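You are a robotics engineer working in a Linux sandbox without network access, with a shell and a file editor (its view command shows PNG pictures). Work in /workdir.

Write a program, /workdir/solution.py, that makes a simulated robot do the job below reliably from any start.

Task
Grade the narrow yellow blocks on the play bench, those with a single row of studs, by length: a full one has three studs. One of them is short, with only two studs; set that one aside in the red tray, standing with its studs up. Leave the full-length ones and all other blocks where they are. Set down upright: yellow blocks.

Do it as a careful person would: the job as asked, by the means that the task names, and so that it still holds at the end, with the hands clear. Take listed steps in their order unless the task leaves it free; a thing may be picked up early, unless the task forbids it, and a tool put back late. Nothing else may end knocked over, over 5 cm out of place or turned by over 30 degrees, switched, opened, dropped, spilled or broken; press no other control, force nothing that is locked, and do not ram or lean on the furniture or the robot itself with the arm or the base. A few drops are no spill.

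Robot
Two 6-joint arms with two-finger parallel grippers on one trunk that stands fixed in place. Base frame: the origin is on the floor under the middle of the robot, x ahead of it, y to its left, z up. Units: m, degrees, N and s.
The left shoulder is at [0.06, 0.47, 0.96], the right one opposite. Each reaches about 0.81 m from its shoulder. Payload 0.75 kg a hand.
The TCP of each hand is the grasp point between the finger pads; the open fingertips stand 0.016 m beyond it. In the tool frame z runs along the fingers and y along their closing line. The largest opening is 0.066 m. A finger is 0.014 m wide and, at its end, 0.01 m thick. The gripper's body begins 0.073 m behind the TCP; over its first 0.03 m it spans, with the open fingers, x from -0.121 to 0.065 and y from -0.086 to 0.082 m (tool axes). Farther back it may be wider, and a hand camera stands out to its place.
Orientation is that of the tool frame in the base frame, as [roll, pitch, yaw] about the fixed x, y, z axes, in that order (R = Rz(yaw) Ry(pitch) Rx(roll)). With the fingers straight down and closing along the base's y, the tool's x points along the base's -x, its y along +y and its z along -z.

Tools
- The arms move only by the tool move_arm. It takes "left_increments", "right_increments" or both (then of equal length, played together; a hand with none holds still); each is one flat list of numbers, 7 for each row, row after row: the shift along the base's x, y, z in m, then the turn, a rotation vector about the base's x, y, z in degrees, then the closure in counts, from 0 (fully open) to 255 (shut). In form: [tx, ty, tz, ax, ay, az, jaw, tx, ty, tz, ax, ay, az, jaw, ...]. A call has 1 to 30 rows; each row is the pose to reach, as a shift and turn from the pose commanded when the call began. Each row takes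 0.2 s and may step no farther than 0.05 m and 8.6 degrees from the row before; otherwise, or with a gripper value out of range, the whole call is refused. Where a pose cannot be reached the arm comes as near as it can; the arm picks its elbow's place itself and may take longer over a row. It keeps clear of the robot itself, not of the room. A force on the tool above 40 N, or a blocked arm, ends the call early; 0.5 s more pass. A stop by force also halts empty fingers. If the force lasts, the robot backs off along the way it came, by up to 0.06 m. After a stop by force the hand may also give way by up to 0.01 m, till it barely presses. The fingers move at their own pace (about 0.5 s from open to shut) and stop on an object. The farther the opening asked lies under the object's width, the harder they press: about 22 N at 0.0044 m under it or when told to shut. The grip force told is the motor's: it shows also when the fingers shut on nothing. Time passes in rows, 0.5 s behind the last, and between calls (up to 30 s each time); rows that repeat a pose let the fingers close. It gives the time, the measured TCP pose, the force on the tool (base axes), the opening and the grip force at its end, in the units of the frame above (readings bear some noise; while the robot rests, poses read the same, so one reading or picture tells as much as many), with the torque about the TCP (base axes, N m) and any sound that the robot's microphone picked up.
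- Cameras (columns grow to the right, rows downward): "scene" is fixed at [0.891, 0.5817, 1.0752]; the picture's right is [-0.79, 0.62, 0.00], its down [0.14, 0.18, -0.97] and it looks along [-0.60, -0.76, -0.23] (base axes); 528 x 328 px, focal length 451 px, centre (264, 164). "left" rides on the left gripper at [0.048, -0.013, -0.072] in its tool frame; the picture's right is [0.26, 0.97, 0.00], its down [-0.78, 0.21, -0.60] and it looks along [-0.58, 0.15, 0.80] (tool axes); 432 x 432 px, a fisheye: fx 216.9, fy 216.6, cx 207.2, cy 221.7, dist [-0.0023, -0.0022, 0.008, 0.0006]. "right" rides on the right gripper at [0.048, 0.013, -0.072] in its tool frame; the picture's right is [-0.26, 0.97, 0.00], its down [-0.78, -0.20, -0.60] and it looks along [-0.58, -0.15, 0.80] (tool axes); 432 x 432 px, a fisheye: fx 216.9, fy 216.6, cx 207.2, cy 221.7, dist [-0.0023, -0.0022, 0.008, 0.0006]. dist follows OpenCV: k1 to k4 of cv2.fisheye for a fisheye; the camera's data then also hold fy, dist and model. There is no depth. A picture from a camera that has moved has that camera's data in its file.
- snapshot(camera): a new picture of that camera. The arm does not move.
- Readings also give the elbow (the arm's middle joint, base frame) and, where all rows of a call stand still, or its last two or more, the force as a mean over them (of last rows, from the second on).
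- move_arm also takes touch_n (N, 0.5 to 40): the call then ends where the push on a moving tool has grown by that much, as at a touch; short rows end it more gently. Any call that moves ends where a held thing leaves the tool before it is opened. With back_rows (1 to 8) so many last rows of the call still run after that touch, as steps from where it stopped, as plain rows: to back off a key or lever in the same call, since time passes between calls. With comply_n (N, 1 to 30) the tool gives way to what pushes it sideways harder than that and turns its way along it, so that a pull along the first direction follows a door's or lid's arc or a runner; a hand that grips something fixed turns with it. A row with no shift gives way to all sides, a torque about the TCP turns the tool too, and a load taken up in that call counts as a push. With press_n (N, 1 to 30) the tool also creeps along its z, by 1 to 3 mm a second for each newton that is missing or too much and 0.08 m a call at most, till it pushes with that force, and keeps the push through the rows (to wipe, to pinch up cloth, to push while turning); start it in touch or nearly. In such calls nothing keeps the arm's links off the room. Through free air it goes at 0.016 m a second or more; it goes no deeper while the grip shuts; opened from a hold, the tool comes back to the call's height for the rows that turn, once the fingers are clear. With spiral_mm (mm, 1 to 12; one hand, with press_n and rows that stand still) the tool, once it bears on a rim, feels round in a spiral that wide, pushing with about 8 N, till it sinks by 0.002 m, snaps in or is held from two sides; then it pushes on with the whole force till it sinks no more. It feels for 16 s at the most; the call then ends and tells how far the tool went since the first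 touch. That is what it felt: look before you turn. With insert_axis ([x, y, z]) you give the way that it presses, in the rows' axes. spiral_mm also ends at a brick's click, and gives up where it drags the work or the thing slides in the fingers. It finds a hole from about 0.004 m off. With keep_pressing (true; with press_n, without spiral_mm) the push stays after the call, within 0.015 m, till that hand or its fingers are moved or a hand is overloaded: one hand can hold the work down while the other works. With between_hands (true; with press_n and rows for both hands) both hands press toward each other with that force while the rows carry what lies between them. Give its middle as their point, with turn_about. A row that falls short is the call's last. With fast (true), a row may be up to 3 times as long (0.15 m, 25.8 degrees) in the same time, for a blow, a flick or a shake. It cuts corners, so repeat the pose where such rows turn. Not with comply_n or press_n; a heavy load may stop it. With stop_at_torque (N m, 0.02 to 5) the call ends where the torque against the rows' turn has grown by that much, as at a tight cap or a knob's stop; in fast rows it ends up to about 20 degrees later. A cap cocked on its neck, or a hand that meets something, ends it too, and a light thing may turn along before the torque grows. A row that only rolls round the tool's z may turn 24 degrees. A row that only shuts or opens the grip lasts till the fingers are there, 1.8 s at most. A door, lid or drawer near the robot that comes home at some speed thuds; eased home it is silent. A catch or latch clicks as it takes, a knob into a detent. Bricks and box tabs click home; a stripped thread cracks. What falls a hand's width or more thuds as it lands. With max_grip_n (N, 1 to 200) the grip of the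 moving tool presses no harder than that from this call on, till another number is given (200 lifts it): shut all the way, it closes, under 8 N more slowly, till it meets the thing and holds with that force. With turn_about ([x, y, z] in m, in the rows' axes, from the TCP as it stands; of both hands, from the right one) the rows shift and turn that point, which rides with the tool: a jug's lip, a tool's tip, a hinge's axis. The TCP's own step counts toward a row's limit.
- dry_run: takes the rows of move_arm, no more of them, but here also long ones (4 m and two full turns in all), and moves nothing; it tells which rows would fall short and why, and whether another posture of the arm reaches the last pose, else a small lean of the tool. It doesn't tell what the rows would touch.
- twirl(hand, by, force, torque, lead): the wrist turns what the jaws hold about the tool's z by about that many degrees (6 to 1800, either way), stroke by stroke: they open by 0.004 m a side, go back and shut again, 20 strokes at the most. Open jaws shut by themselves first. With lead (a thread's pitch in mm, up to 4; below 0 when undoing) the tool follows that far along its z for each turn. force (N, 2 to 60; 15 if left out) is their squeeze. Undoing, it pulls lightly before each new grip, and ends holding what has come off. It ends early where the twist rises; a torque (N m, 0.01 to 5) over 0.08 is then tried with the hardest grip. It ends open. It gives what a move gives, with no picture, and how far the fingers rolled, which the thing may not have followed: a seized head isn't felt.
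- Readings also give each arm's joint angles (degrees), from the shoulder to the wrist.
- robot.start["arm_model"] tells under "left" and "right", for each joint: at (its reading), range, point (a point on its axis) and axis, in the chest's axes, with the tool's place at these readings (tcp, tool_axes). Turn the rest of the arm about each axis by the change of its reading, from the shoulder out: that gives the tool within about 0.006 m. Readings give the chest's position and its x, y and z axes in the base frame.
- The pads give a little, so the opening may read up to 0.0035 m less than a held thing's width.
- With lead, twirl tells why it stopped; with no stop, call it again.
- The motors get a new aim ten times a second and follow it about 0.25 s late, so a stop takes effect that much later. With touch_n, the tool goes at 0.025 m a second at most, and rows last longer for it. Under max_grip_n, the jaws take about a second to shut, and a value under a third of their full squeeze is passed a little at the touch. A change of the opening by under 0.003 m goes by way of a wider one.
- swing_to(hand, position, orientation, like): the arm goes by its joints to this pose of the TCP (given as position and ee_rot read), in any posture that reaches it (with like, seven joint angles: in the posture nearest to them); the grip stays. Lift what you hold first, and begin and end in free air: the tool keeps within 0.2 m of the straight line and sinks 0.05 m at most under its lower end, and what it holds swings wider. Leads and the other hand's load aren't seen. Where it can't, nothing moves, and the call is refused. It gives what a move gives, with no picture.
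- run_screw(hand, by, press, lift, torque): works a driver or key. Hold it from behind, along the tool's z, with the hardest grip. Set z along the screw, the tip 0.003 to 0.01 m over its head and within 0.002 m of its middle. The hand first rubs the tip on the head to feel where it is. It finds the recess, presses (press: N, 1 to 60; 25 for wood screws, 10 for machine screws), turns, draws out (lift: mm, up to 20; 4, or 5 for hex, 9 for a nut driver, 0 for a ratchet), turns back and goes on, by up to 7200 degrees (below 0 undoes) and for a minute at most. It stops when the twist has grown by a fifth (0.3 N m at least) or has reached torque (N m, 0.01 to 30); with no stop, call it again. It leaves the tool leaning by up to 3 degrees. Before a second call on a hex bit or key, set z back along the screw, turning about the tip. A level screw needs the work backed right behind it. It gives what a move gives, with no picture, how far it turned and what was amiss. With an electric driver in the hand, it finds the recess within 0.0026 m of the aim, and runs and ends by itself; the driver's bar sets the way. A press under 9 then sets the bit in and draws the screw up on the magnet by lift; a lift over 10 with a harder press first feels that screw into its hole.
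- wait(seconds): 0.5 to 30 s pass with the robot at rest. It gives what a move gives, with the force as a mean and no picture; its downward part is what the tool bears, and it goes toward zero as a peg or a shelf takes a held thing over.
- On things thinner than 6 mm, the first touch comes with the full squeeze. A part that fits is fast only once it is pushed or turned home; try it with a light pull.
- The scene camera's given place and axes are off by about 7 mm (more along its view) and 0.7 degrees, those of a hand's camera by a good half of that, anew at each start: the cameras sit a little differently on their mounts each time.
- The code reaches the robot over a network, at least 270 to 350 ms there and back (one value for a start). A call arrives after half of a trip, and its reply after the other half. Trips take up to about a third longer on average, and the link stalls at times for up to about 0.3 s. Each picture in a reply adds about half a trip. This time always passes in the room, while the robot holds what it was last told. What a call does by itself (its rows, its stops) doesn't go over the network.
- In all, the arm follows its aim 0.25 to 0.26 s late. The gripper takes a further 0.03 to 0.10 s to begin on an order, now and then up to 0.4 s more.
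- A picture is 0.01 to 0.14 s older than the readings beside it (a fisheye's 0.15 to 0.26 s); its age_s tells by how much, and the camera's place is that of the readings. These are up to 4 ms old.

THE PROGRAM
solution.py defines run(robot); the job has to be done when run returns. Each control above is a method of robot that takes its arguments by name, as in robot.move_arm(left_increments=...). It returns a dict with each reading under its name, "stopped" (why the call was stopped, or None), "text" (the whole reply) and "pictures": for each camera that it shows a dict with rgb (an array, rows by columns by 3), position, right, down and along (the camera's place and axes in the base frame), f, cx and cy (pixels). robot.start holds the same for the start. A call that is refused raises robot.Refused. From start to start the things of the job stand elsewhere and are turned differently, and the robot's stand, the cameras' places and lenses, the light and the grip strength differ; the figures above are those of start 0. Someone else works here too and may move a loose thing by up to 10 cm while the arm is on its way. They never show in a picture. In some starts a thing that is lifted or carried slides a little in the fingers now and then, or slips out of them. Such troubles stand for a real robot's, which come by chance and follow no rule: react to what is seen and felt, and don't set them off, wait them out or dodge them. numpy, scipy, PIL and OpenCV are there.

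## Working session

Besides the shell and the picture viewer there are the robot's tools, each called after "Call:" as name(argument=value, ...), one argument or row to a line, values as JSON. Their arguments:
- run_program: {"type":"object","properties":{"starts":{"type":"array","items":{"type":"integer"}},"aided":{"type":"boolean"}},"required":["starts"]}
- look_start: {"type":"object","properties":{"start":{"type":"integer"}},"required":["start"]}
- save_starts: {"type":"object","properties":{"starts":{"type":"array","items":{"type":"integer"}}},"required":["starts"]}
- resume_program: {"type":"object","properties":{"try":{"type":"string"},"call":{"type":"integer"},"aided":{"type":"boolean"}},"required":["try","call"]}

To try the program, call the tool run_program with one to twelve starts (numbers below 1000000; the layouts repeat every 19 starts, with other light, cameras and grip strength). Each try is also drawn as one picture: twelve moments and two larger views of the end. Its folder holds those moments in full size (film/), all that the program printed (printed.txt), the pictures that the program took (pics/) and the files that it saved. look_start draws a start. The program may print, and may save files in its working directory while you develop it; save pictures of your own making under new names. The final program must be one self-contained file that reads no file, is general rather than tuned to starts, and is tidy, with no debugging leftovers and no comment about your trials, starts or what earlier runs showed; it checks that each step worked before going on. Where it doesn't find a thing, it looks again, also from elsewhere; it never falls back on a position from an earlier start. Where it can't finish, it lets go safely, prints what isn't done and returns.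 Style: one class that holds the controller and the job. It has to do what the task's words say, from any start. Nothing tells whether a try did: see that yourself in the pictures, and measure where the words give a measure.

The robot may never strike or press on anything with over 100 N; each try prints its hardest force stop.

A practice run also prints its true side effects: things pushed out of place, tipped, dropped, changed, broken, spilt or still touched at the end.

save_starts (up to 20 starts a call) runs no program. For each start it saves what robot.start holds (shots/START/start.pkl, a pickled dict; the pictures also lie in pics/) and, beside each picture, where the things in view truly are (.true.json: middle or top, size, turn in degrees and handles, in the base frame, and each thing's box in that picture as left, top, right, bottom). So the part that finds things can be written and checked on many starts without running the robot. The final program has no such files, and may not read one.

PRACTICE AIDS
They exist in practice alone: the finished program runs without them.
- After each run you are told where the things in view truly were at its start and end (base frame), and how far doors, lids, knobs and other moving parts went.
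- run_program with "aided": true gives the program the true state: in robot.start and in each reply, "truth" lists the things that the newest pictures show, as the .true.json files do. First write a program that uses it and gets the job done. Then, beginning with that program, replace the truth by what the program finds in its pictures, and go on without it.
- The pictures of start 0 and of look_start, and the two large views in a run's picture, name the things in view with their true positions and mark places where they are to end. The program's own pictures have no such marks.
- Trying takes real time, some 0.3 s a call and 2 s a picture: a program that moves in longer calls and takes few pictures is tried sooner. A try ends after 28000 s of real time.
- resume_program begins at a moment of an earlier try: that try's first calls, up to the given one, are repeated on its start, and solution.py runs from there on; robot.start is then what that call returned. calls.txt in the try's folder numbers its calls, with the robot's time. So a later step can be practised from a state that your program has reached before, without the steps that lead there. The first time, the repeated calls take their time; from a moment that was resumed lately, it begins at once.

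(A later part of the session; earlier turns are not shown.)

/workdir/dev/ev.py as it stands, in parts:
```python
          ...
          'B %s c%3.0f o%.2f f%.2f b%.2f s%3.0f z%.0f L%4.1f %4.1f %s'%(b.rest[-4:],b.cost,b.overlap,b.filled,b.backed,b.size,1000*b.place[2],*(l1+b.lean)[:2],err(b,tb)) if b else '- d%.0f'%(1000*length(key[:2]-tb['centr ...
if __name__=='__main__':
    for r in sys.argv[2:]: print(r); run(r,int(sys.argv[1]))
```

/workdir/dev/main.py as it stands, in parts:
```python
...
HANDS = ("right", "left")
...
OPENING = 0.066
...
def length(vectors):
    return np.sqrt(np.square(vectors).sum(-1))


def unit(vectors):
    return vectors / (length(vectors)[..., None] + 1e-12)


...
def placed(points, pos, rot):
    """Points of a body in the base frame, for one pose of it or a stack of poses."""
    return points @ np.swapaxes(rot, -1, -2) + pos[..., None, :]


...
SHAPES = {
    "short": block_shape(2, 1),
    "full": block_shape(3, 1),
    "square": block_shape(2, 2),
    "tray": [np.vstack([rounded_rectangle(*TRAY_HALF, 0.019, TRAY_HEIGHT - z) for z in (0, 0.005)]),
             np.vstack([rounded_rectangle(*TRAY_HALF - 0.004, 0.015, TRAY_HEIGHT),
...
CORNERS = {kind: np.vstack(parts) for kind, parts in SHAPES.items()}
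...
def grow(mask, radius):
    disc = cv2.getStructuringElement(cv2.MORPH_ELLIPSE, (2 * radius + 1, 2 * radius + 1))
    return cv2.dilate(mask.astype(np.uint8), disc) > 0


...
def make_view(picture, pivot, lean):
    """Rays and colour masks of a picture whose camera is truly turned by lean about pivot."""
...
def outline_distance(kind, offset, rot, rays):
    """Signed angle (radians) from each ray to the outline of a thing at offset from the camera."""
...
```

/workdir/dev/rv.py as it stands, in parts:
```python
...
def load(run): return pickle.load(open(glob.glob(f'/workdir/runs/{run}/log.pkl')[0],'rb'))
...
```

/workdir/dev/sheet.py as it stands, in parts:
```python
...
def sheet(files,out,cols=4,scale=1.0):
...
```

```bash
cd /workdir; grep -n 'pick_up\|reach_round\|lower\|STOPPED' runs/009_start9/trace.txt | cut -c1-200; grep -v '^study\|add_hint' runs/009_start9/trace.txt | cut -c1-200 | grep -B32 -A14 -m1 'pick_up == True'
```

```text
116:reach_round == False 
117:pick_up == False 
310:reach_round == False 
311:pick_up == False 
488:reach_round == True 
492:pick_up == True 
584:lower == True 
spot_tray upright [334 76 769] yaw 72 c12 o0.97 f1.00 b0.57 s171 lean[0.3 -1.2] ERR[1 4] 4 tilt None 
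spot_block upright [344 -48 758] yaw 163 c29 o0.96 f0.98 b0.98 s57 lean[0.2 2.0] ERR[2 8] 3 tilt 0 
choose_grasp hand=left needs=block cost=118.1[0 0 27] [344 -48 785] tilt -22 roll 0 yaw 163 gap -0 (2.3s)
   #213 mv l rows 8 t=742.9 [343 -45 826] cmd [24 -10 -61] F [8.2 -17.2 -1.4] w 0.0659  
   #214 mv l rows 3 t=744.3 [342 -46 832] cmd [2 -2 15] F [8.8 -22.0 -4.2] w 0.0659  
   #215 mv l rows 3 t=745.8 [345 -50 842] cmd [3 -4 12] F [3.8 -11.1 -5.1] w 0.0659  
spot_tray upright [333 73 765] yaw 72 c23 o0.97 f0.99 b0.50 s181 lean[0.7 -1.3] ERR[-0 1] 4 tilt None 
spot_block upright [346 -51 759] yaw 164 c24 o0.97 f0.98 b0.95 s76 lean[-0.1 1.6] ERR[4 5] 4 tilt 0 
choose_grasp hand=left needs=block cost=111.0[0 0 27] [346 -51 786] tilt -7 roll 0 yaw 164 gap 0 (2.0s)
   #217 mv l rows 6 t=752.3 [346 -51 848] cmd [-0 3 -19] F [-13.2 25.1 -0.7] w 0.0659  
   #218 mv l rows 2 t=753.5 [346 -51 841] cmd [0 0 -7] F [-13.1 25.3 -0.2] w 0.0659  
spot_tray upright [330 72 762] yaw 72 c43 o0.96 f0.99 b0.45 s175 lean[-1.6 -0.8] ERR[-3 -0] 4 tilt None 
spot_block upright [344 -51 761] yaw 165 c74 o0.94 f0.96 b0.98 s80 lean[-0.1 0.1] ERR[2 5] 5 tilt 0 
choose_grasp hand=left needs=block cost=118.1[0 0 27] [344 -51 788] tilt -22 roll 0 yaw 165 gap -0 (2.0s)
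   #220 mv l rows 5 t=760.0 [345 -48 834] cmd [-3 -1 15] F [10.5 -24.3 -4.9] w 0.0659  
   #221 mv l rows 3 t=761.4 [346 -53 846] cmd [-0 -6 13] F [6.6 -13.8 -5.0] w 0.0659  
   #222 mv l rows 2 t=762.6 [344 -50 841] cmd [-2 4 -7] F [10.0 -23.5 -4.9] w 0.0659  
spot_tray upright [333 74 764] yaw 72 c22 o0.97 f0.99 b0.49 s183 lean[0.2 -2.2] ERR[-0 2] 4 tilt None 
spot_block upright [346 -50 759] yaw 164 c33 o0.96 f0.98 b0.93 s77 lean[0.3 1.4] ERR[4 6] 4 tilt 0 
choose_grasp hand=left needs=block cost=107.2[0 0 27] [346 -50 786] tilt -15 roll -0 yaw 164 gap 0 (2.1s)
   #224 mv l rows 4 t=769.2 [343 -50 840] cmd [0 0 0] F [4.8 -11.2 -5.7] w 0.0431  
   #225 mv l rows 8 t=771.6 [347 -55 800] cmd [4 2 -68] F [-0.4 -1.0 4.7] w 0.0427  
move FAILED to [346 -50 786] 
   #226 mv l rows 5 t=773.4 [345 -49 804] cmd [-1 -3 30] F [-0.9 4.8 -6.1] w 0.0428  
   #227 mv l rows 2 t=774.6 [344 -51 806] cmd [-0 -4 7] F [1.0 -0.5 -6.2] w 0.0432  
   #228 mv l rows 2 t=775.9 [346 -55 812] cmd [2 -3 6] F [0.5 1.5 -5.9] w 0.0432  
   #229 mv l rows 7 t=778.1 [344 -54 793] cmd [-4 10 -49] F [2.1 -4.5 4.9] w 0.0428  
   #230 mv l rows 3 t=779.5 [344 -54 786] cmd [4 -1 -3] F [-10.2 20.8 3.1] w 0.0428  
reach_round == True 
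   #231 mv l rows 4 t=781.3 [345 -54 786] cmd [0 0 0] F [-6.2 10.1 4.6] w 0.0321  
   #232 mv l rows 7 t=783.5 [347 -55 874] cmd [1 -3 117] F [-0.6 0.5 -9.5] w 0.0321  
   #233 mv l rows 2 t=784.7 [345 -53 885] cmd [-4 2 8] F [14.3 -28.2 -2.5] w 0.0321  
pick_up == True 
choose_stand hand=left rest=upright needs=tray cost=0.4 [342 71 795] tilt -15 roll -0 yaw 150 gap 21 
   #234 mv l rows 7 t=788.4 [311 85 942] cmd [-33 143 43] F [9.2 -16.4 -0.6] w 0.0321  
   #236 mv l rows 27 t=796.0 [333 75 912] cmd [23 -13 -43] F [-8.8 13.0 -0.9] w 0.0321  
   #238 mv l rows 7 t=799.6 [415 190 905] cmd [83 117 7] F [15.8 -11.4 -1.7] w 0.0321  
   #240 mv l rows 10 t=804.1 [228 21 913] cmd [-190 -173 -5] F [-5.8 16.4 -3.7] w 0.0323  
   #242 mv l rows 5 t=806.6 [335 30 908] cmd [109 11 -4] F [-11.7 18.3 -2.8] w 0.0323  
   #244 mv l rows 6 t=810.5 [234 -23 909] cmd [-105 -53 1] F [-7.2 21.6 -3.6] w 0.0323  
   #246 mv l rows 6 t=813.4 [360 -0 908] cmd [129 23 -1] F [-16.3 23.7 -5.0] w 0.0323  
   #248 mv l rows 6 t=816.6 [248 -63 908] cmd [-115 -64 1] F [-6.4 17.6 -1.9] w 0.0323  
   #250 mv l rows 5 t=819.7 [331 -54 908] cmd [87 10 1] F [-9.5 17.8 -1.4] w 0.0323  
   #252 mv l rows 3 t=822.9 [303 -68 908] cmd [-32 -14 3] F [-4.5 10.7 -0.7] w 0.0323  
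   #254 mv l rows 10 t=827.4 [500 79 910] cmd [201 149 -2] F [-21.8 18.8 -5.1] w 0.0323  
   #256 mv l rows 6 t=830.4 [404 -10 908] cmd [-100 -91 -1] F [-16.5 24.2 -5.1] w 0.0320  
   #258 mv l rows 6 t=833.6 [300 -67 905] cmd [-103 -58 1] F [-9.8 22.0 -5.4] w 0.0320  
```

```bash
cd /workdir; for s in 17 18; do echo == $s; grep -v '^study\|add_hint' runs/009_start$s/trace.txt | cut -c1-170 | grep -A60 'choose_stand' | tail -52; done
```

```text
== 17
   #25 mv r rows 4 t=75.4 [439 -11 801] cmd [0 0 0] F [3.6 4.0 2.4] w 0.0657  
   #26 mv r rows 6 t=77.4 [442 -9 869] cmd [4 4 96] F [-1.3 -1.1 -8.8] w 0.0657  
   #27 mv r rows 11 t=80.4 [435 -18 904] cmd [-9 -8 35] F [5.7 6.2 -6.4] w 0.0657  
spot_tray upright [400 151 762] yaw 59 c56 o0.95 f0.98 b0.65 s127 lean[0.0 0.1] ERR[0 -11] 3 tilt None 
spot_block upright [444 -15 761] yaw 103 c8 o0.98 f1.00 b1.00 s63 lean[-0.0 0.9] ERR[6 -6] 3 tilt 0 
search == True (2.4s)
choose_grasp hand=left needs=block cost=0.6[0 0 27] [444 -15 788] tilt 16 roll 0 yaw -76 gap 23 (2.4s)
   #29 mv r rows 18 t=90.2 [282 -444 1084] cmd [-156 -432 154] F [4.5 2.5 -5.0] w 0.0657  
   #30 mv r rows 3 t=91.6 [280 -450 1060] cmd [1 -6 -33] F [-1.5 2.2 6.8] w 0.0657  
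   #31 mv l rows 18 t=96.0 [436 16 873] cmd [161 -442 -187] F [-13.2 18.1 -0.3] w 0.0659  
spot_tray upright [411 165 759] yaw 53 c11 o0.99 f1.00 b0.41 s122 lean[0.4 0.3] ERR[11 3] -3 tilt None 
spot_block upright [440 -9 746] yaw 96 c18 o0.95 f0.98 b0.99 s63 lean[-0.8 0.8] ERR[2 -0] -4 tilt 0 (1.7s)
choose_grasp hand=left needs=block cost=1.6[0 0 27] [440 -9 773] tilt 15 roll -0 yaw -84 gap 26 (2.0s)
   #33 mv l rows 7 t=102.9 [441 -9 827] cmd [4 -26 -45] F [-14.8 18.0 2.7] w 0.0659  
spot_block upright [439 -8 746] yaw 96 c17 o0.98 f0.99 b0.99 s89 lean[0.5 1.0] ERR[1 1] -4 tilt 0 (2.2s)
choose_grasp hand=left needs=block cost=0.4[0 0 27] [439 -8 773] tilt 15 roll 0 yaw -84 gap 26 (1.9s)
   #35 mv l rows 7 t=110.2 [438 -8 772] cmd [-4 5 -59] F [2.8 -2.7 5.4] w 0.0659  
reach_round == True 
   #36 mv l rows 4 t=112.0 [437 -8 771] cmd [0 0 0] F [-2.0 4.4 6.3] w 0.0323  
   #37 mv l rows 8 t=114.5 [438 -10 862] cmd [4 -5 124] F [1.1 -0.1 -9.0] w 0.0323  
   #38 mv l rows 2 t=115.8 [437 -8 873] cmd [-1 4 6] F [21.1 -26.9 -1.5] w 0.0323  
pick_up == True 
choose_stand hand=left rest=upright needs=tray cost=0.2 [400 151 793] tilt 15 roll 0 yaw -90 gap 23 
   #39 mv l rows 8 t=119.5 [403 182 943] cmd [-38 197 52] F [13.7 -10.6 -1.4] w 0.0323  
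   #40 mv l rows 2 t=120.8 [400 190 930] cmd [-2 4 -28] F [-0.2 0.6 3.2] w 0.0323  
spot_tray upright [399 166 756] yaw 52 c27 o0.98 f0.99 b0.65 s171 lean[-1.8 -1.2] ERR[-1 4] -4 tilt None 
choose_stand hand=left rest=upright needs=tray cost=0.9 [392 158 787] tilt 15 roll 0 yaw -90 gap 21 
   #42 mv l rows 9 t=126.3 [392 160 867] cmd [-9 -31 -63] F [2.4 -0.2 6.2] w 0.0323  
spot_tray upright [398 165 753] yaw 51 c25 o0.99 f0.99 b0.48 s231 lean[-1.0 -0.8] ERR[-2 3] -5 tilt None 
choose_stand hand=left rest=upright needs=tray cost=0.5 [392 157 784] tilt 15 roll 0 yaw -90 gap 20 
   #44 mv l rows 7 t=131.6 [393 157 811] cmd [-1 -3 -56] F [2.1 -1.3 5.3] w 0.0323  
   #45 mv l rows 2 t=132.9 [392 158 807] cmd [-0 0 -4] F [2.6 -1.1 6.2] w 0.0323  
   #46 mv l rows 2 t=134.1 [392 157 803] cmd [-0 0 -4] F [1.5 -0.8 4.8] w 0.0323  
   #47 mv l rows 2 t=135.3 [392 156 799] cmd [-0 0 -4] F [1.5 -0.2 6.4] w 0.0323  
   #48 mv l rows 2 t=136.6 [391 156 795] cmd [-0 0 -4] F [1.6 -0.7 6.6] w 0.0323  
   #49 mv l rows 2 t=137.8 [391 156 790] cmd [-0 0 -4] F [2.7 -1.0 5.8] w 0.0323  
   #50 mv l rows 2 t=139.1 [391 156 787] cmd [-0 0 -4] F [1.2 -1.1 6.8] w 0.0323  
   #51 mv l rows 2 t=140.3 [391 156 782] cmd [-0 0 -4] F [1.4 0.4 5.7] w 0.0323  
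   #52 mv l rows 2 t=141.6 [391 156 779] cmd [-0 0 -4] F [1.7 -1.5 5.4] w 0.0323  
   #53 mv l rows 2 t=142.7 [391 155 778] cmd [-0 0 -4] F [0.0 0.5 10.0] w 0.0323  
   #54 mv l rows 2 t=144.0 [392 154 777] cmd [-0 0 -4] F [-8.5 6.1 14.0] w 0.0323  
   #55 mv l rows 2 t=145.2 [392 154 777] cmd [-0 0 -4] F [-7.1 6.6 20.8] w 0.0325  
   #56 mv l rows 1 t=146.2 [392 154 777] cmd [0 0 8] F [-1.6 0.9 10.2] w 0.0320  
lower == True 
   #57 mv l rows 4 t=148.1 [392 155 777] cmd [0 0 0] F [3.4 -1.0 8.3] w 0.0600  
   #58 mv l rows 7 t=150.3 [392 157 856] cmd [7 -5 104] F [2.0 -1.1 -9.4] w 0.0601  
   #59 mv l rows 10 t=153.2 [394 153 900] cmd [-2 -1 26] F [-12.5 13.8 -1.7] w 0.0601  
   #60 mv l rows 4 t=154.8 [394 153 900] cmd [0 0 0] F [-4.1 5.9 2.6] w 0.0660  
spot_tray upright [391 168 758] yaw 52 c11 o0.99 f1.00 b0.71 s200 lean[-0.6 0.3] ERR[4 6] -4 tilt None 
spot_block upright [388 158 758] yaw 92 c26 o0.96 f0.99 b1.00 s59 lean[-1.3 2.1] ERR[1 2] -4 tilt 0 (1.6s)
search == True (2.5s)
   #62 mv l rows 14 t=161.4 [280 446 1067] cmd [-115 298 170] F [2.3 -1.9 -8.7] w 0.0660  
== 18
choose_stand hand=right rest=upright needs=tray cost=0.1 [381 0 785] tilt -7 roll -0 yaw -90 gap 21 
   #22 mv r rows 11 t=83.5 [382 -20 926] cmd [-108 253 36] F [-15.1 -20.4 -4.4] w 0.0321  
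spot_tray upright [397 -7 753] yaw 156 c16 o0.98 f0.99 b0.74 s176 lean[-0.1 -1.1] ERR[6 -6] 2 tilt None 
choose_stand hand=right rest=upright needs=tray cost=0.7 [388 -3 784] tilt -7 roll -0 yaw -90 gap 19 (1.9s)
   #24 mv r rows 8 t=89.3 [387 -2 866] cmd [7 16 -62] F [-7.7 -9.6 2.4] w 0.0321  
spot_tray upright [395 -7 751] yaw 157 c13 o0.97 f0.98 b0.68 s227 lean[-0.0 0.1] ERR[4 -6] 3 tilt None 
choose_stand hand=right rest=upright needs=tray cost=0.4 [386 -3 782] tilt -7 roll -0 yaw -90 gap 19 (1.6s)
   #26 mv r rows 8 t=94.8 [384 -4 806] cmd [-4 -5 -62] F [1.4 3.4 5.8] w 0.0321  
   #27 mv r rows 2 t=96.1 [387 -3 808] cmd [4 3 7] F [-16.2 -19.6 1.5] w 0.0321  
   #28 mv r rows 2 t=97.4 [387 -3 804] cmd [-1 -2 -7] F [3.0 5.3 6.0] w 0.0321  
   #29 mv r rows 2 t=98.7 [386 -4 800] cmd [-1 -1 -5] F [2.2 3.1 5.8] w 0.0321  
   #30 mv r rows 2 t=99.9 [386 -4 796] cmd [-0 0 -4] F [1.0 1.2 5.6] w 0.0321  
   #31 mv r rows 2 t=101.2 [386 -4 792] cmd [-0 -0 -4] F [2.0 3.4 4.9] w 0.0321  
   #32 mv r rows 2 t=102.5 [386 -4 788] cmd [-0 -0 -4] F [1.8 3.4 6.3] w 0.0321  
   #33 mv r rows 2 t=103.7 [386 -4 784] cmd [-0 -0 -4] F [2.0 1.8 5.6] w 0.0321  
   #34 mv r rows 2 t=105.0 [386 -4 782] cmd [-0 -0 -4] F [-3.4 -4.4 7.1] w 0.0321  
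   #35 mv r rows 2 t=106.3 [387 -3 782] cmd [-0 -0 -4] F [1.1 0.8 9.7] w 0.0321  
   #36 mv r rows 2 t=107.6 [388 -2 782] cmd [-0 -0 -4] F [-2.0 -2.1 13.0] w 0.0321  
   #37 mv r rows 1 t=108.6 [388 -2 781] cmd [0 0 7] F [2.6 6.1 9.0] w 0.0321  
lower == True 
   #38 mv r rows 4 t=110.5 [388 -2 782] cmd [0 0 0] F [7.1 12.1 8.8] w 0.0600  
   #39 mv r rows 7 t=112.8 [388 -4 858] cmd [4 5 109] F [0.2 -0.1 -8.6] w 0.0603  
   #40 mv r rows 2 t=114.1 [388 -2 868] cmd [-1 -0 7] F [17.1 24.8 -0.2] w 0.0603  
   #41 mv r rows 26 t=120.1 [392 -0 912] cmd [0 -0 22] F [-18.8 -26.7 -5.9] w 0.0603  
   #42 mv r rows 4 t=121.8 [391 -1 913] cmd [0 0 0] F [-18.5 -25.6 -4.9] w 0.0661  
spot_tray upright [406 5 753] yaw 157 c7 o0.99 f1.00 b0.88 s180 lean[-1.1 1.1] ERR[1 7] 2 tilt None 
spot_block upright [402 11 754] yaw 89 c8 o0.97 f1.00 b1.00 s54 lean[0.0 0.7] ERR[2 8] 2 tilt 0 
search == True (2.2s)
   #44 mv r rows 19 t=129.2 [279 -447 1069] cmd [-112 -450 158] F [6.6 1.7 -4.0] w 0.0661  
```

```bash
cd /workdir; cat > dev/f1.py <<'E'
import pickle,numpy as np,cv2,sys
tiles=[]
for s in (0,9,17,18):
    st=pickle.load(open(f'shots/{s}/start.pkl','rb'))
    row=[]
    for h in ('left','right'):
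        p=st['pictures'][h]; im=p['rgb']
        row.append(im)
    tiles.append(np.vstack(row))
im=np.hstack(tiles); cv2.imwrite('dev/sheet.png',im[...,::-1])
E
python dev/f1.py; grep -v '^study\|add_hint' runs/009_start18/trace.txt | cut -c1-170 | grep -B14 'pick_up' | head -40
```

```text
   #11 mv r rows 19 t=53.9 [497 -271 873] cmd [39 -103 -29] F [12.8 5.3 -4.9] w 0.0661  
spot_block upright [483 -273 745] yaw 111 c76 o0.94 f0.96 b1.00 s64 lean[-0.5 1.5] ERR[3 -9] 1 tilt 0 (1.6s)
choose_grasp hand=right needs=block cost=1.2[0 0 27] [483 -273 772] tilt -7 roll 0 yaw -69 gap 19 (2.2s)
   #13 mv r rows 7 t=61.1 [481 -274 828] cmd [-17 -3 -56] F [8.7 3.7 1.3] w 0.0661  
spot_block upright [483 -272 745] yaw 112 c14 o0.98 f1.00 b1.00 s84 lean[-1.0 1.9] ERR[3 -8] 2 tilt 0 (2.4s)
choose_grasp hand=right needs=block cost=0.3[0 0 27] [483 -272 772] tilt -7 roll -0 yaw -68 gap 19 (2.5s)
   #15 mv r rows 4 t=68.8 [480 -275 827] cmd [0 0 0] F [6.9 2.9 1.3] w 0.0600  
   #16 mv r rows 7 t=71.1 [484 -271 778] cmd [-0 3 -58] F [0.9 -0.3 5.3] w 0.0600  
   #17 mv r rows 2 t=72.4 [483 -271 776] cmd [2 -1 -4] F [-7.5 -3.4 10.0] w 0.0596  
   #18 mv r rows 2 t=73.6 [484 -271 776] cmd [2 -0 -3] F [-22.5 -8.1 15.2] w 0.0593  
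reach_round == True 
   #19 mv r rows 4 t=75.5 [485 -271 776] cmd [0 0 0] F [-5.6 -2.8 16.8] w 0.0321  
   #20 mv r rows 7 t=77.8 [484 -273 860] cmd [2 2 110] F [-0.9 0.1 -9.0] w 0.0321  
   #21 mv r rows 2 t=79.0 [486 -272 873] cmd [1 2 12] F [7.0 1.3 -8.0] w 0.0321  
pick_up == True 
```

View /workdir/dev/sheet.png

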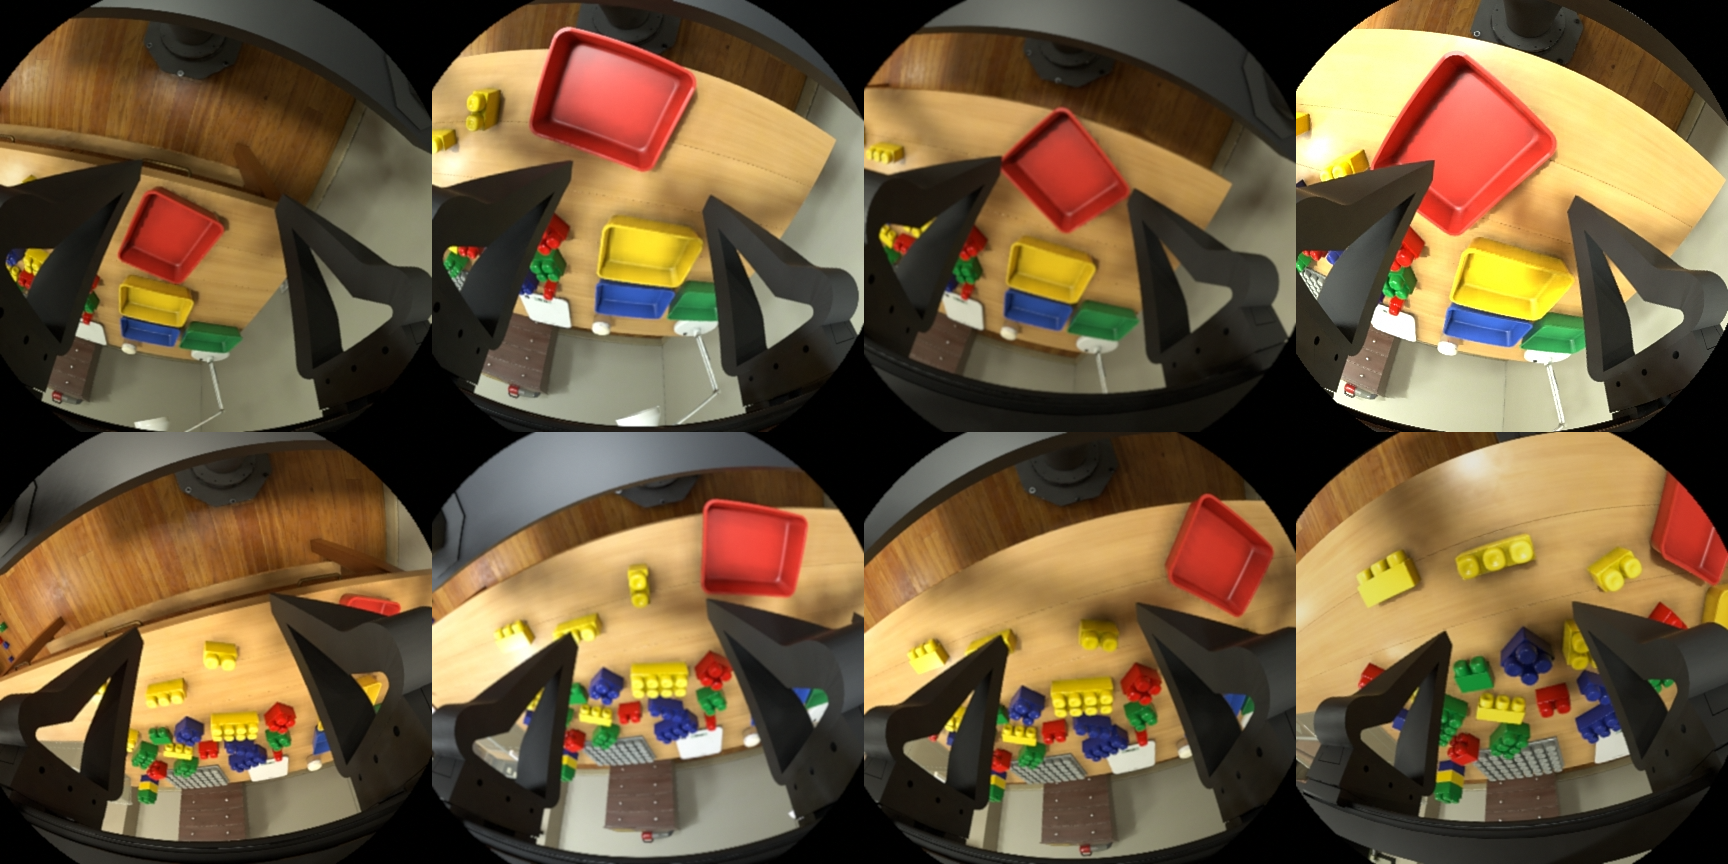

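```bash
cd /workdir; export OMP_NUM_THREADS=1; cat > dev/f2.py <<'E'
import pickle,numpy as np,cv2,sys
sys.path.insert(0,'dev')
from main import *
np.set_printoptions(precision=1,suppress=True,linewidth=200)
tiles=[]
for s in list(range(19)):
    st=pickle.load(open(f'shots/{s}/start.pkl','rb'))
    out=[]
    for h in ('left','right'):
        p=st['pictures'][h]
        R=Rotation.from_euler('xyz',st[h+'_ee_rot'],degrees=True).as_matrix(); t=np.array(st[h+'_position'])
        c=(np.array(p['position'])-t)@R
        out.append('%s %s al %s f %.1f c %.1f %.1f'%(h[0],c*1000,np.array(p['along'])@R*100,p['f'],p['cx'],p['cy']))
        if s in (0,4,9,17,18,11):
            for (x,y) in ([(140,162),(278,198)] if h=='left' else [(143,200),(275,168)]):
                tiles.append(cv2.resize(p['rgb'][y-20:y+30,x-25:x+25],None,fx=6,fy=6,interpolation=cv2.INTER_NEAREST))
    print(s,' | '.join(out))
im=np.hstack([np.vstack(tiles[i:i+4]) for i in range(0,len(tiles),4)]); cv2.imwrite('dev/sheet.png',im[...,::-1])
E
python dev/f2.py
```

```text
0 l [ 47.8 -12.8 -73.3] al [-58.   15.2  80. ] f 216.9 c 207.2 221.7 | r [ 48.1  12.1 -72.1] al [-57.9 -15.4  80.1] f 216.9 c 207.2 221.7
1 l [ 48.9 -12.7 -73. ] al [-57.8  15.3  80.2] f 216.9 c 207.2 221.7 | r [ 49.2  13.7 -71.9] al [-57.7 -15.3  80.2] f 216.9 c 207.2 221.7
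2 l [ 48.1 -13.4 -73.5] al [-57.7  15.3  80.2] f 216.9 c 207.2 221.7 | r [ 48.7  11.6 -71.9] al [-57.7 -15.3  80.2] f 216.9 c 207.2 221.7
3 l [ 45.6 -12.9 -69.1] al [-57.8  15.3  80.2] f 216.9 c 207.2 221.7 | r [ 49.1  12.2 -72.1] al [-57.8 -15.3  80.1] f 216.9 c 207.2 221.7
4 l [ 48.  -12.7 -73.4] al [-57.7  15.3  80.3] f 216.9 c 207.2 221.7 | r [ 47.4  12.6 -71.9] al [-57.6 -15.3  80.3] f 216.9 c 207.2 221.7
5 l [ 48.  -13.3 -73. ] al [-57.4  15.5  80.4] f 216.9 c 207.2 221.7 | r [ 48.5  11.5 -71.9] al [-57.5 -15.   80.5] f 216.9 c 207.2 221.7
6 l [ 46.9 -12.7 -70.5] al [-57.7  15.4  80.2] f 216.9 c 207.2 221.7 | r [ 49.1  13.2 -72.1] al [-57.8 -15.4  80.1] f 216.9 c 207.2 221.7
7 l [ 47.9 -12.3 -73.3] al [-57.7  15.2  80.3] f 216.9 c 207.2 221.7 | r [ 47.3  12.9 -71.7] al [-57.8 -15.3  80.2] f 216.9 c 207.2 221.7
8 l [ 47.8 -12.1 -73.2] al [-57.7  15.2  80.2] f 216.9 c 207.2 221.7 | r [ 47.3  12.8 -71.5] al [-57.6 -15.3  80.3] f 216.9 c 207.2 221.7
9 l [ 48.2 -13.1 -73.2] al [-57.8  15.1  80.2] f 216.9 c 207.2 221.7 | r [ 48.9  11.9 -72.2] al [-57.7 -15.3  80.2] f 216.9 c 207.2 221.7
10 l [ 48.3 -13.3 -73.1] al [-57.6  15.1  80.4] f 216.9 c 207.2 221.7 | r [ 48.7  12.2 -72.1] al [-57.6 -15.3  80.3] f 216.9 c 207.2 221.7
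11 l [ 47.9 -12.9 -73.4] al [-57.7  15.3  80.3] f 216.9 c 207.2 221.7 | r [ 47.5  12.4 -72.3] al [-57.8 -15.2  80.2] f 216.9 c 207.2 221.7
12 l [ 48.1 -12.5 -73.3] al [-57.7  15.3  80.2] f 216.9 c 207.2 221.7 | r [ 47.2  12.6 -71.7] al [-57.6 -15.1  80.3] f 216.9 c 207.2 221.7
13 l [ 47.9 -12.8 -73.1] al [-57.8  15.2  80.2] f 216.9 c 207.2 221.7 | r [ 47.3  12.5 -71.7] al [-57.8 -15.4  80.1] f 216.9 c 207.2 221.7
14 l [ 48.2 -12.4 -73. ] al [-57.8  15.5  80.2] f 216.9 c 207.2 221.7 | r [ 47.5  13.5 -71.8] al [-57.8 -15.1  80.2] f 216.9 c 207.2 221.7
15 l [ 48.2 -13.4 -73.5] al [-57.7  15.3  80.3] f 216.9 c 207.2 221.7 | r [ 49.   12.2 -72. ] al [-57.7 -15.3  80.3] f 216.9 c 207.2 221.7
16 l [ 48.4 -12.6 -73. ] al [-57.7  15.1  80.2] f 216.9 c 207.2 221.7 | r [ 48.   13.5 -72.3] al [-57.7 -15.4  80.2] f 216.9 c 207.2 221.7
17 l [ 48.6 -13.5 -72.9] al [-57.8  15.3  80.1] f 216.9 c 207.2 221.7 | r [ 48.8  12.2 -72. ] al [-57.8 -15.3  80.2] f 216.9 c 207.2 221.7
18 l [ 48.1 -13.5 -73. ] al [-57.7  15.2  80.2] f 216.9 c 207.2 221.7 | r [ 46.   11.2 -67.8] al [-57.7 -15.4  80.2] f 216.9 c 207.2 221.7
```

View /workdir/dev/sheet.png

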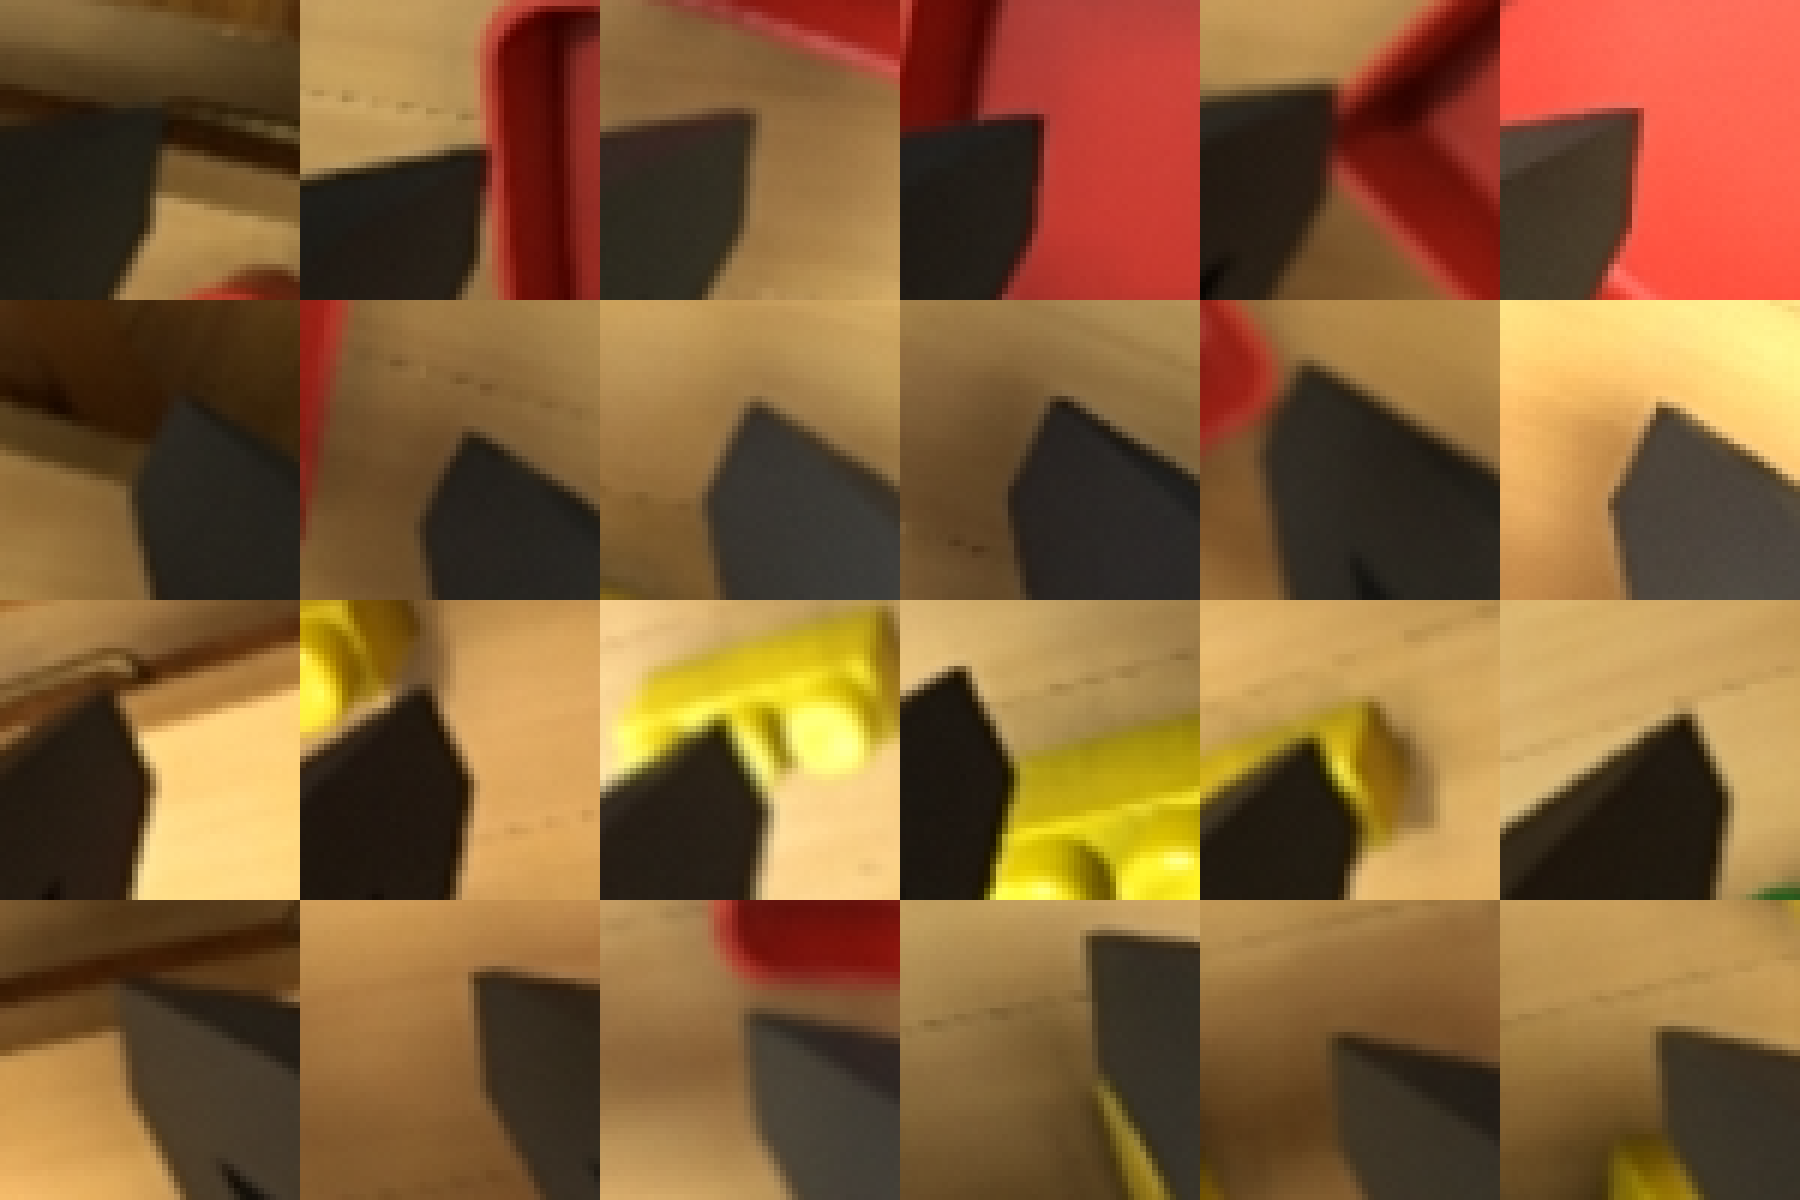

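```bash
cd /workdir; export OMP_NUM_THREADS=1; cat > dev/f3.py <<'E'
import pickle,numpy as np,cv2,sys,glob
sys.path.insert(0,'dev')
import main
from main import *
np.set_printoptions(precision=1,suppress=True,linewidth=200)
NOM={'left':np.array([.048,-.013,-.072]),'right':np.array([.048,.013,-.072])}
def setshape(g):
    xa,xb,xc,tc,xd=g
    SHAPES['fingers']=[np.array([(x,s*(OPENING/2+t),z) for x,t,z in ((xa,0,.016),(xb,0,.016),(xc,tc,-.024),(xc,0,-.024),(xd,0,-.024),(xd,tc,-.024))]) for s in (-1,1)]
    CORNERS['fingers']=np.vstack(SHAPES['fingers'])
def patch_of(p,t,R,h):
    v=make_view(p,t,np.zeros(3))
    tips=unit(placed(np.array([[0,s*OPENING/2,.016] for s in (-1,1)]),t,R)-(t+R@NOM[h]))
    near=(v.rays@tips.T).max(-1)>np.cos(0.16)
    blob=v.mask['hidden']&~v.mask['cool']
    known=near&~grow(v.mask['cool'],3)
    inside,outside=(cv2.distanceTransform(m.astype(np.uint8),cv2.DIST_L2,5) for m in (blob,~blob))
    depth=np.where(blob,0.35-inside,outside-0.35)
    ch=np.flatnonzero((np.abs(np.abs(depth)-1.6)<0.5)&known)
    return SimpleNamespace(rays=v.rays.reshape(-1,3)[ch]@R,depth=depth.ravel()[ch],f=v.focal[0],given=(np.array(p['position'])-t)@R,h=h)
def err(pt,sh,reach):
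    e=outline_distance('fingers',-(NOM[pt.h]+sh),np.eye(3),pt.rays)*pt.f-pt.depth
    return e/np.sqrt((1+(e/reach)**2)*len(e))
def fit(pt,x=np.zeros(3),reaches=(10,4,1.5)):
    for reach in reaches:
        r=least_squares(lambda x:np.append(20*err(pt,x*0.005,reach),x),x,ftol=1e-3); x=r.x
    return x,length(err(pt,x*.005,1.5))
if __name__=='__main__':
    P=[]
    for s in list(range(19))+list(range(100,119)):
        st=pickle.load(open(f'shots/{s}/start.pkl','rb'))
        for h in HANDS:
            R=Rotation.from_euler('xyz',st[h+'_ee_rot'],degrees=True).as_matrix(); t=np.array(st[h+'_position'])
            pt=patch_of(st['pictures'][h],t,R,h); pt.s=s; P.append(pt)
    g=np.array([.007,-.007,.018,.02,-.03])
    for it in range(6):
        setshape(g); X=[fit(pt) for pt in P]
        good=[i for i in range(len(P)) if X[i][1]<np.percentile([x[1] for x in X],70)]
        m=np.mean([X[i][0]*[1,1 if P[i].h=='right' else -1,1] for i in good],0)
        def res(gg):
            setshape(gg); return np.concatenate([err(P[i],X[i][0]*.005,1.5) for i in good])
        g=least_squares(res,g,x_scale=.001).x
        print(it,g*1000,'mean shift',m*5,'median err %.2f'%np.median([x[1] for x in X]))
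    for pt,(x,e) in zip(P,X): print(pt.s,pt.h,'true-nom',x*5,'given-nom',(pt.given-NOM[pt.h])*1000,'err %.2f n %d'%(e,len(pt.depth)))
E
python dev/f3.py
```

```text
0 [ 7.6 -1.6 15.3 21.3 -9.3] mean shift [ 0.1 -1.   2.1] median err 0.99
1 [ 7.7 -1.5 15.3 20.5 -9.3] mean shift [-0.8 -0.9  1.7] median err 0.48
2 [ 7.7 -1.4 15.6 19.4 -9.2] mean shift [-0.7 -0.8  1.5] median err 0.47
3 [ 7.7 -1.4 16.1 18.  -9.2] mean shift [-0.5 -0.8  1.3] median err 0.46
4 [ 7.7 -1.4 16.3 17.2 -9.1] mean shift [-0.4 -0.7  1.1] median err 0.46
5 [ 7.7 -1.3 16.5 16.8 -9.1] mean shift [-0.4 -0.7  1.1] median err 0.46
0 right true-nom [-1.5  0.1  1.6] given-nom [ 0.1 -0.9 -0.1] err 0.73 n 328
0 left true-nom [-3.3 -0.5  2.6] given-nom [-0.2  0.2 -1.3] err 0.50 n 311
1 right true-nom [3.  5.7 0.8] given-nom [1.2 0.7 0.1] err 0.30 n 289
1 left true-nom [-2.4  4.1 -0.1] given-nom [ 0.9  0.3 -1. ] err 0.35 n 314
2 right true-nom [2.8 2.8 1. ] given-nom [ 0.7 -1.4  0.1] err 0.44 n 294
2 left true-nom [-4.9  1.3 -0.4] given-nom [ 0.1 -0.4 -1.5] err 0.50 n 320
3 right true-nom [ 0.6 -1.   0.8] given-nom [ 1.1 -0.8 -0.1] err 0.81 n 298
3 left true-nom [ 3.5 -1.6 -4.5] given-nom [-2.4  0.1  2.9] err 0.46 n 320
4 right true-nom [-2.  -2.6  2.6] given-nom [-0.6 -0.4  0.1] err 0.63 n 308
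4 left true-nom [ 0.9 -2.2  0.4] given-nom [-0.   0.3 -1.4] err 0.34 n 303
5 right true-nom [ 0.  -3.4  3.4] given-nom [ 0.5 -1.5  0.1] err 0.44 n 284
5 left true-nom [-3.8  1.5  2.8] given-nom [-0.  -0.3 -1. ] err 0.66 n 299
6 right true-nom [-0.2  0.7 -2.7] given-nom [ 1.1  0.2 -0.1] err 0.41 n 330
6 left true-nom [ 7.3 -2.2 -3.3] given-nom [-1.1  0.3  1.5] err 0.40 n 284
7 right true-nom [ 5.  -0.8 -1.2] given-nom [-0.7 -0.1  0.3] err 0.48 n 289
7 left true-nom [-1.4 -3.2 -1. ] given-nom [-0.1  0.7 -1.3] err 0.51 n 324
8 right true-nom [ 2.7  0.8 -5.2] given-nom [-0.7 -0.2  0.5] err 0.46 n 331
8 left true-nom [0.4 3.6 1.8] given-nom [-0.2  0.9 -1.2] err 0.56 n 293
9 right true-nom [ 1.  -0.4  2. ] given-nom [ 0.9 -1.1 -0.2] err 0.57 n 294
9 left true-nom [-1.2  0.8  0.5] given-nom [ 0.2 -0.1 -1.2] err 0.46 n 310
10 right true-nom [-2.9 -1.4  9.7] given-nom [ 0.7 -0.8 -0.1] err 0.48 n 262
10 left true-nom [1.3 0.  2.6] given-nom [ 0.3 -0.3 -1.1] err 0.44 n 287
11 right true-nom [-7.6 -1.9  9.3] given-nom [-0.5 -0.6 -0.3] err 0.37 n 269
11 left true-nom [-2.1  1.   2. ] given-nom [-0.1  0.1 -1.4] err 0.51 n 307
12 right true-nom [-4.7  0.3 -0.4] given-nom [-0.8 -0.4  0.3] err 0.39 n 328
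12 left true-nom [0.6 4.2 0.5] given-nom [ 0.1  0.5 -1.3] err 0.44 n 295
13 right true-nom [ 2.9  0.  -4.1] given-nom [-0.7 -0.5  0.3] err 0.73 n 323
13 left true-nom [0.1 3.7 1.7] given-nom [-0.1  0.2 -1.1] err 0.29 n 293
14 right true-nom [-0.5 -1.7  2.6] given-nom [-0.5  0.5  0.2] err 0.59 n 296
14 left true-nom [-1.7  5.8  4.5] given-nom [ 0.2  0.6 -1. ] err 0.36 n 278
15 right true-nom [-4.  -4.9  2.6] given-nom [ 1.  -0.8 -0. ] err 0.59 n 258
15 left true-nom [ 5.3  2.4 -1.2] given-nom [ 0.2 -0.4 -1.5] err 0.36 n 280
16 right true-nom [-4.9  1.3  0.7] given-nom [ 0.   0.5 -0.3] err 0.49 n 319
16 left true-nom [ 3.9  2.7 -6.3] given-nom [ 0.4  0.4 -1. ] err 0.38 n 323
17 right true-nom [2.4 1.1 2. ] given-nom [ 0.8 -0.8  0. ] err 0.54 n 285
17 left true-nom [-1.4  3.5 -3.1] given-nom [ 0.6 -0.5 -0.9] err 0.36 n 327
18 right true-nom [ 5.8 -2.5 -4.6] given-nom [-2.  -1.8  4.2] err 0.44 n 304
18 left true-nom [-2.5  1.4  4.1] given-nom [ 0.1 -0.5 -1. ] err 0.36 n 294
100 right true-nom [ 1.1 -1.3  1.9] given-nom [-0.7 -0.2 -0.1] err 0.65 n 292
100 left true-nom [-8.1  4.2  7. ] given-nom [ 0.2  0.5 -1. ] err 0.53 n 268
101 right true-nom [-2.2 -1.   5. ] given-nom [-0.3 -0.9  0.2] err 0.46 n 290
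101 left true-nom [ 2.6 -0.3 -4.3] given-nom [-0.3  0.3 -1.4] err 0.45 n 323
102 right true-nom [-3.  -1.6  6.8] given-nom [ 1.1 -0.7  0.1] err 0.30 n 283
102 left true-nom [ 3.2  1.8 -6.7] given-nom [ 0.3 -0.2 -1.5] err 0.39 n 332
103 right true-nom [-0.9 -0.1  0.1] given-nom [ 0.9 -0.6 -0.2] err 0.38 n 313
103 left true-nom [ 0.3 -1.6  2.8] given-nom [ 0.2 -0.3 -1.1] err 0.56 n 291
104 right true-nom [-3.5  0.5  7.2] given-nom [-0.3  0.1  0.3] err 0.55 n 279
104 left true-nom [2.6 3.9 7.4] given-nom [ 0.3  0.7 -1.5] err 0.71 n 231
105 right true-nom [ 0.1 -3.   3.2] given-nom [ 0.5  0.5 -0.1] err 0.38 n 290
105 left true-nom [ 1.9  1.4 -0.9] given-nom [ 1.   0.6 -1.1] err 0.41 n 306
106 right true-nom [-4.  -2.3  8.3] given-nom [ 0.5 -1.1  0.1] err 1.01 n 300
106 left true-nom [-0.2  4.1  3.1] given-nom [ 0.2 -0.4 -1. ] err 0.30 n 286
107 right true-nom [  4.5  10.7 -24.5] given-nom [ 0.6 -0.7 -0.1] err 0.99 n 247
107 left true-nom [-0.7  1.7  7. ] given-nom [ 0.3 -0.  -1. ] err 0.39 n 267
108 right true-nom [-5.2  0.8  4.3] given-nom [ 0.7 -0.6  0.2] err 0.60 n 308
108 left true-nom [-0.6  0.2  2.7] given-nom [ 0.1 -0.1 -1.2] err 0.41 n 294
109 right true-nom [-0.3 -0.3  5. ] given-nom [0.6 1.  0.3] err 0.40 n 283
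109 left true-nom [-8.2  0.5  5.3] given-nom [ 0.9  0.5 -1.1] err 0.47 n 291
110 right true-nom [ 4.6 -0.5  4.6] given-nom [-0.1 -0.9  0.3] err 0.88 n 303
110 left true-nom [ 0.6 -3.2 -3.3] given-nom [-0.2  0.2 -1.5] err 0.45 n 325
111 right true-nom [-0.1 -0.1  1.6] given-nom [0.3 0.5 0.3] err 0.58 n 299
111 left true-nom [-4.7  4.   8. ] given-nom [ 0.5  0.6 -1.1] err 0.49 n 269
112 right true-nom [-7.5 -1.3  8.6] given-nom [ 0.4 -1.1  0. ] err 0.38 n 274
112 left true-nom [-1.1  3.9  2.6] given-nom [-0.2 -0.2 -1.3] err 0.42 n 294
113 right true-nom [ 0.5 -2.3  4.3] given-nom [-0.4  0.5 -0. ] err 0.93 n 376
113 left true-nom [-0.4  3.   4.6] given-nom [ 0.4  0.8 -1.2] err 0.41 n 277
114 right true-nom [-5.   0.9  6.7] given-nom [-0.3 -1.3  0.1] err 0.61 n 292
114 left true-nom [ 6.  -2.8 -4. ] given-nom [-1.5  0.4  1. ] err 0.46 n 302
115 right true-nom [-1.  -1.6 -1.8] given-nom [1.3 0.3 0.1] err 0.66 n 361
115 left true-nom [-1.1 -3.3 -2.3] given-nom [ 0.6  0.3 -1.2] err 0.45 n 327
116 right true-nom [-2.5  0.4  6.8] given-nom [0.1 0.5 0.2] err 0.42 n 281
116 left true-nom [ 2.4 -0.9 -4.3] given-nom [ 0.6  0.7 -1.3] err 0.48 n 325
117 right true-nom [-1.7 -0.9  3.4] given-nom [-0.7  0.3  0.4] err 0.41 n 299
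117 left true-nom [ 2.7 -2.9  1.8] given-nom [ 0.3  0.7 -1.8] err 0.47 n 287
118 right true-nom [-4.4 -2.   1.3] given-nom [0.  0.4 0.2] err 0.48 n 314
118 left true-nom [-0.8  1.4  0.2] given-nom [ 0.6  0.9 -1.3] err 0.37 n 309
```

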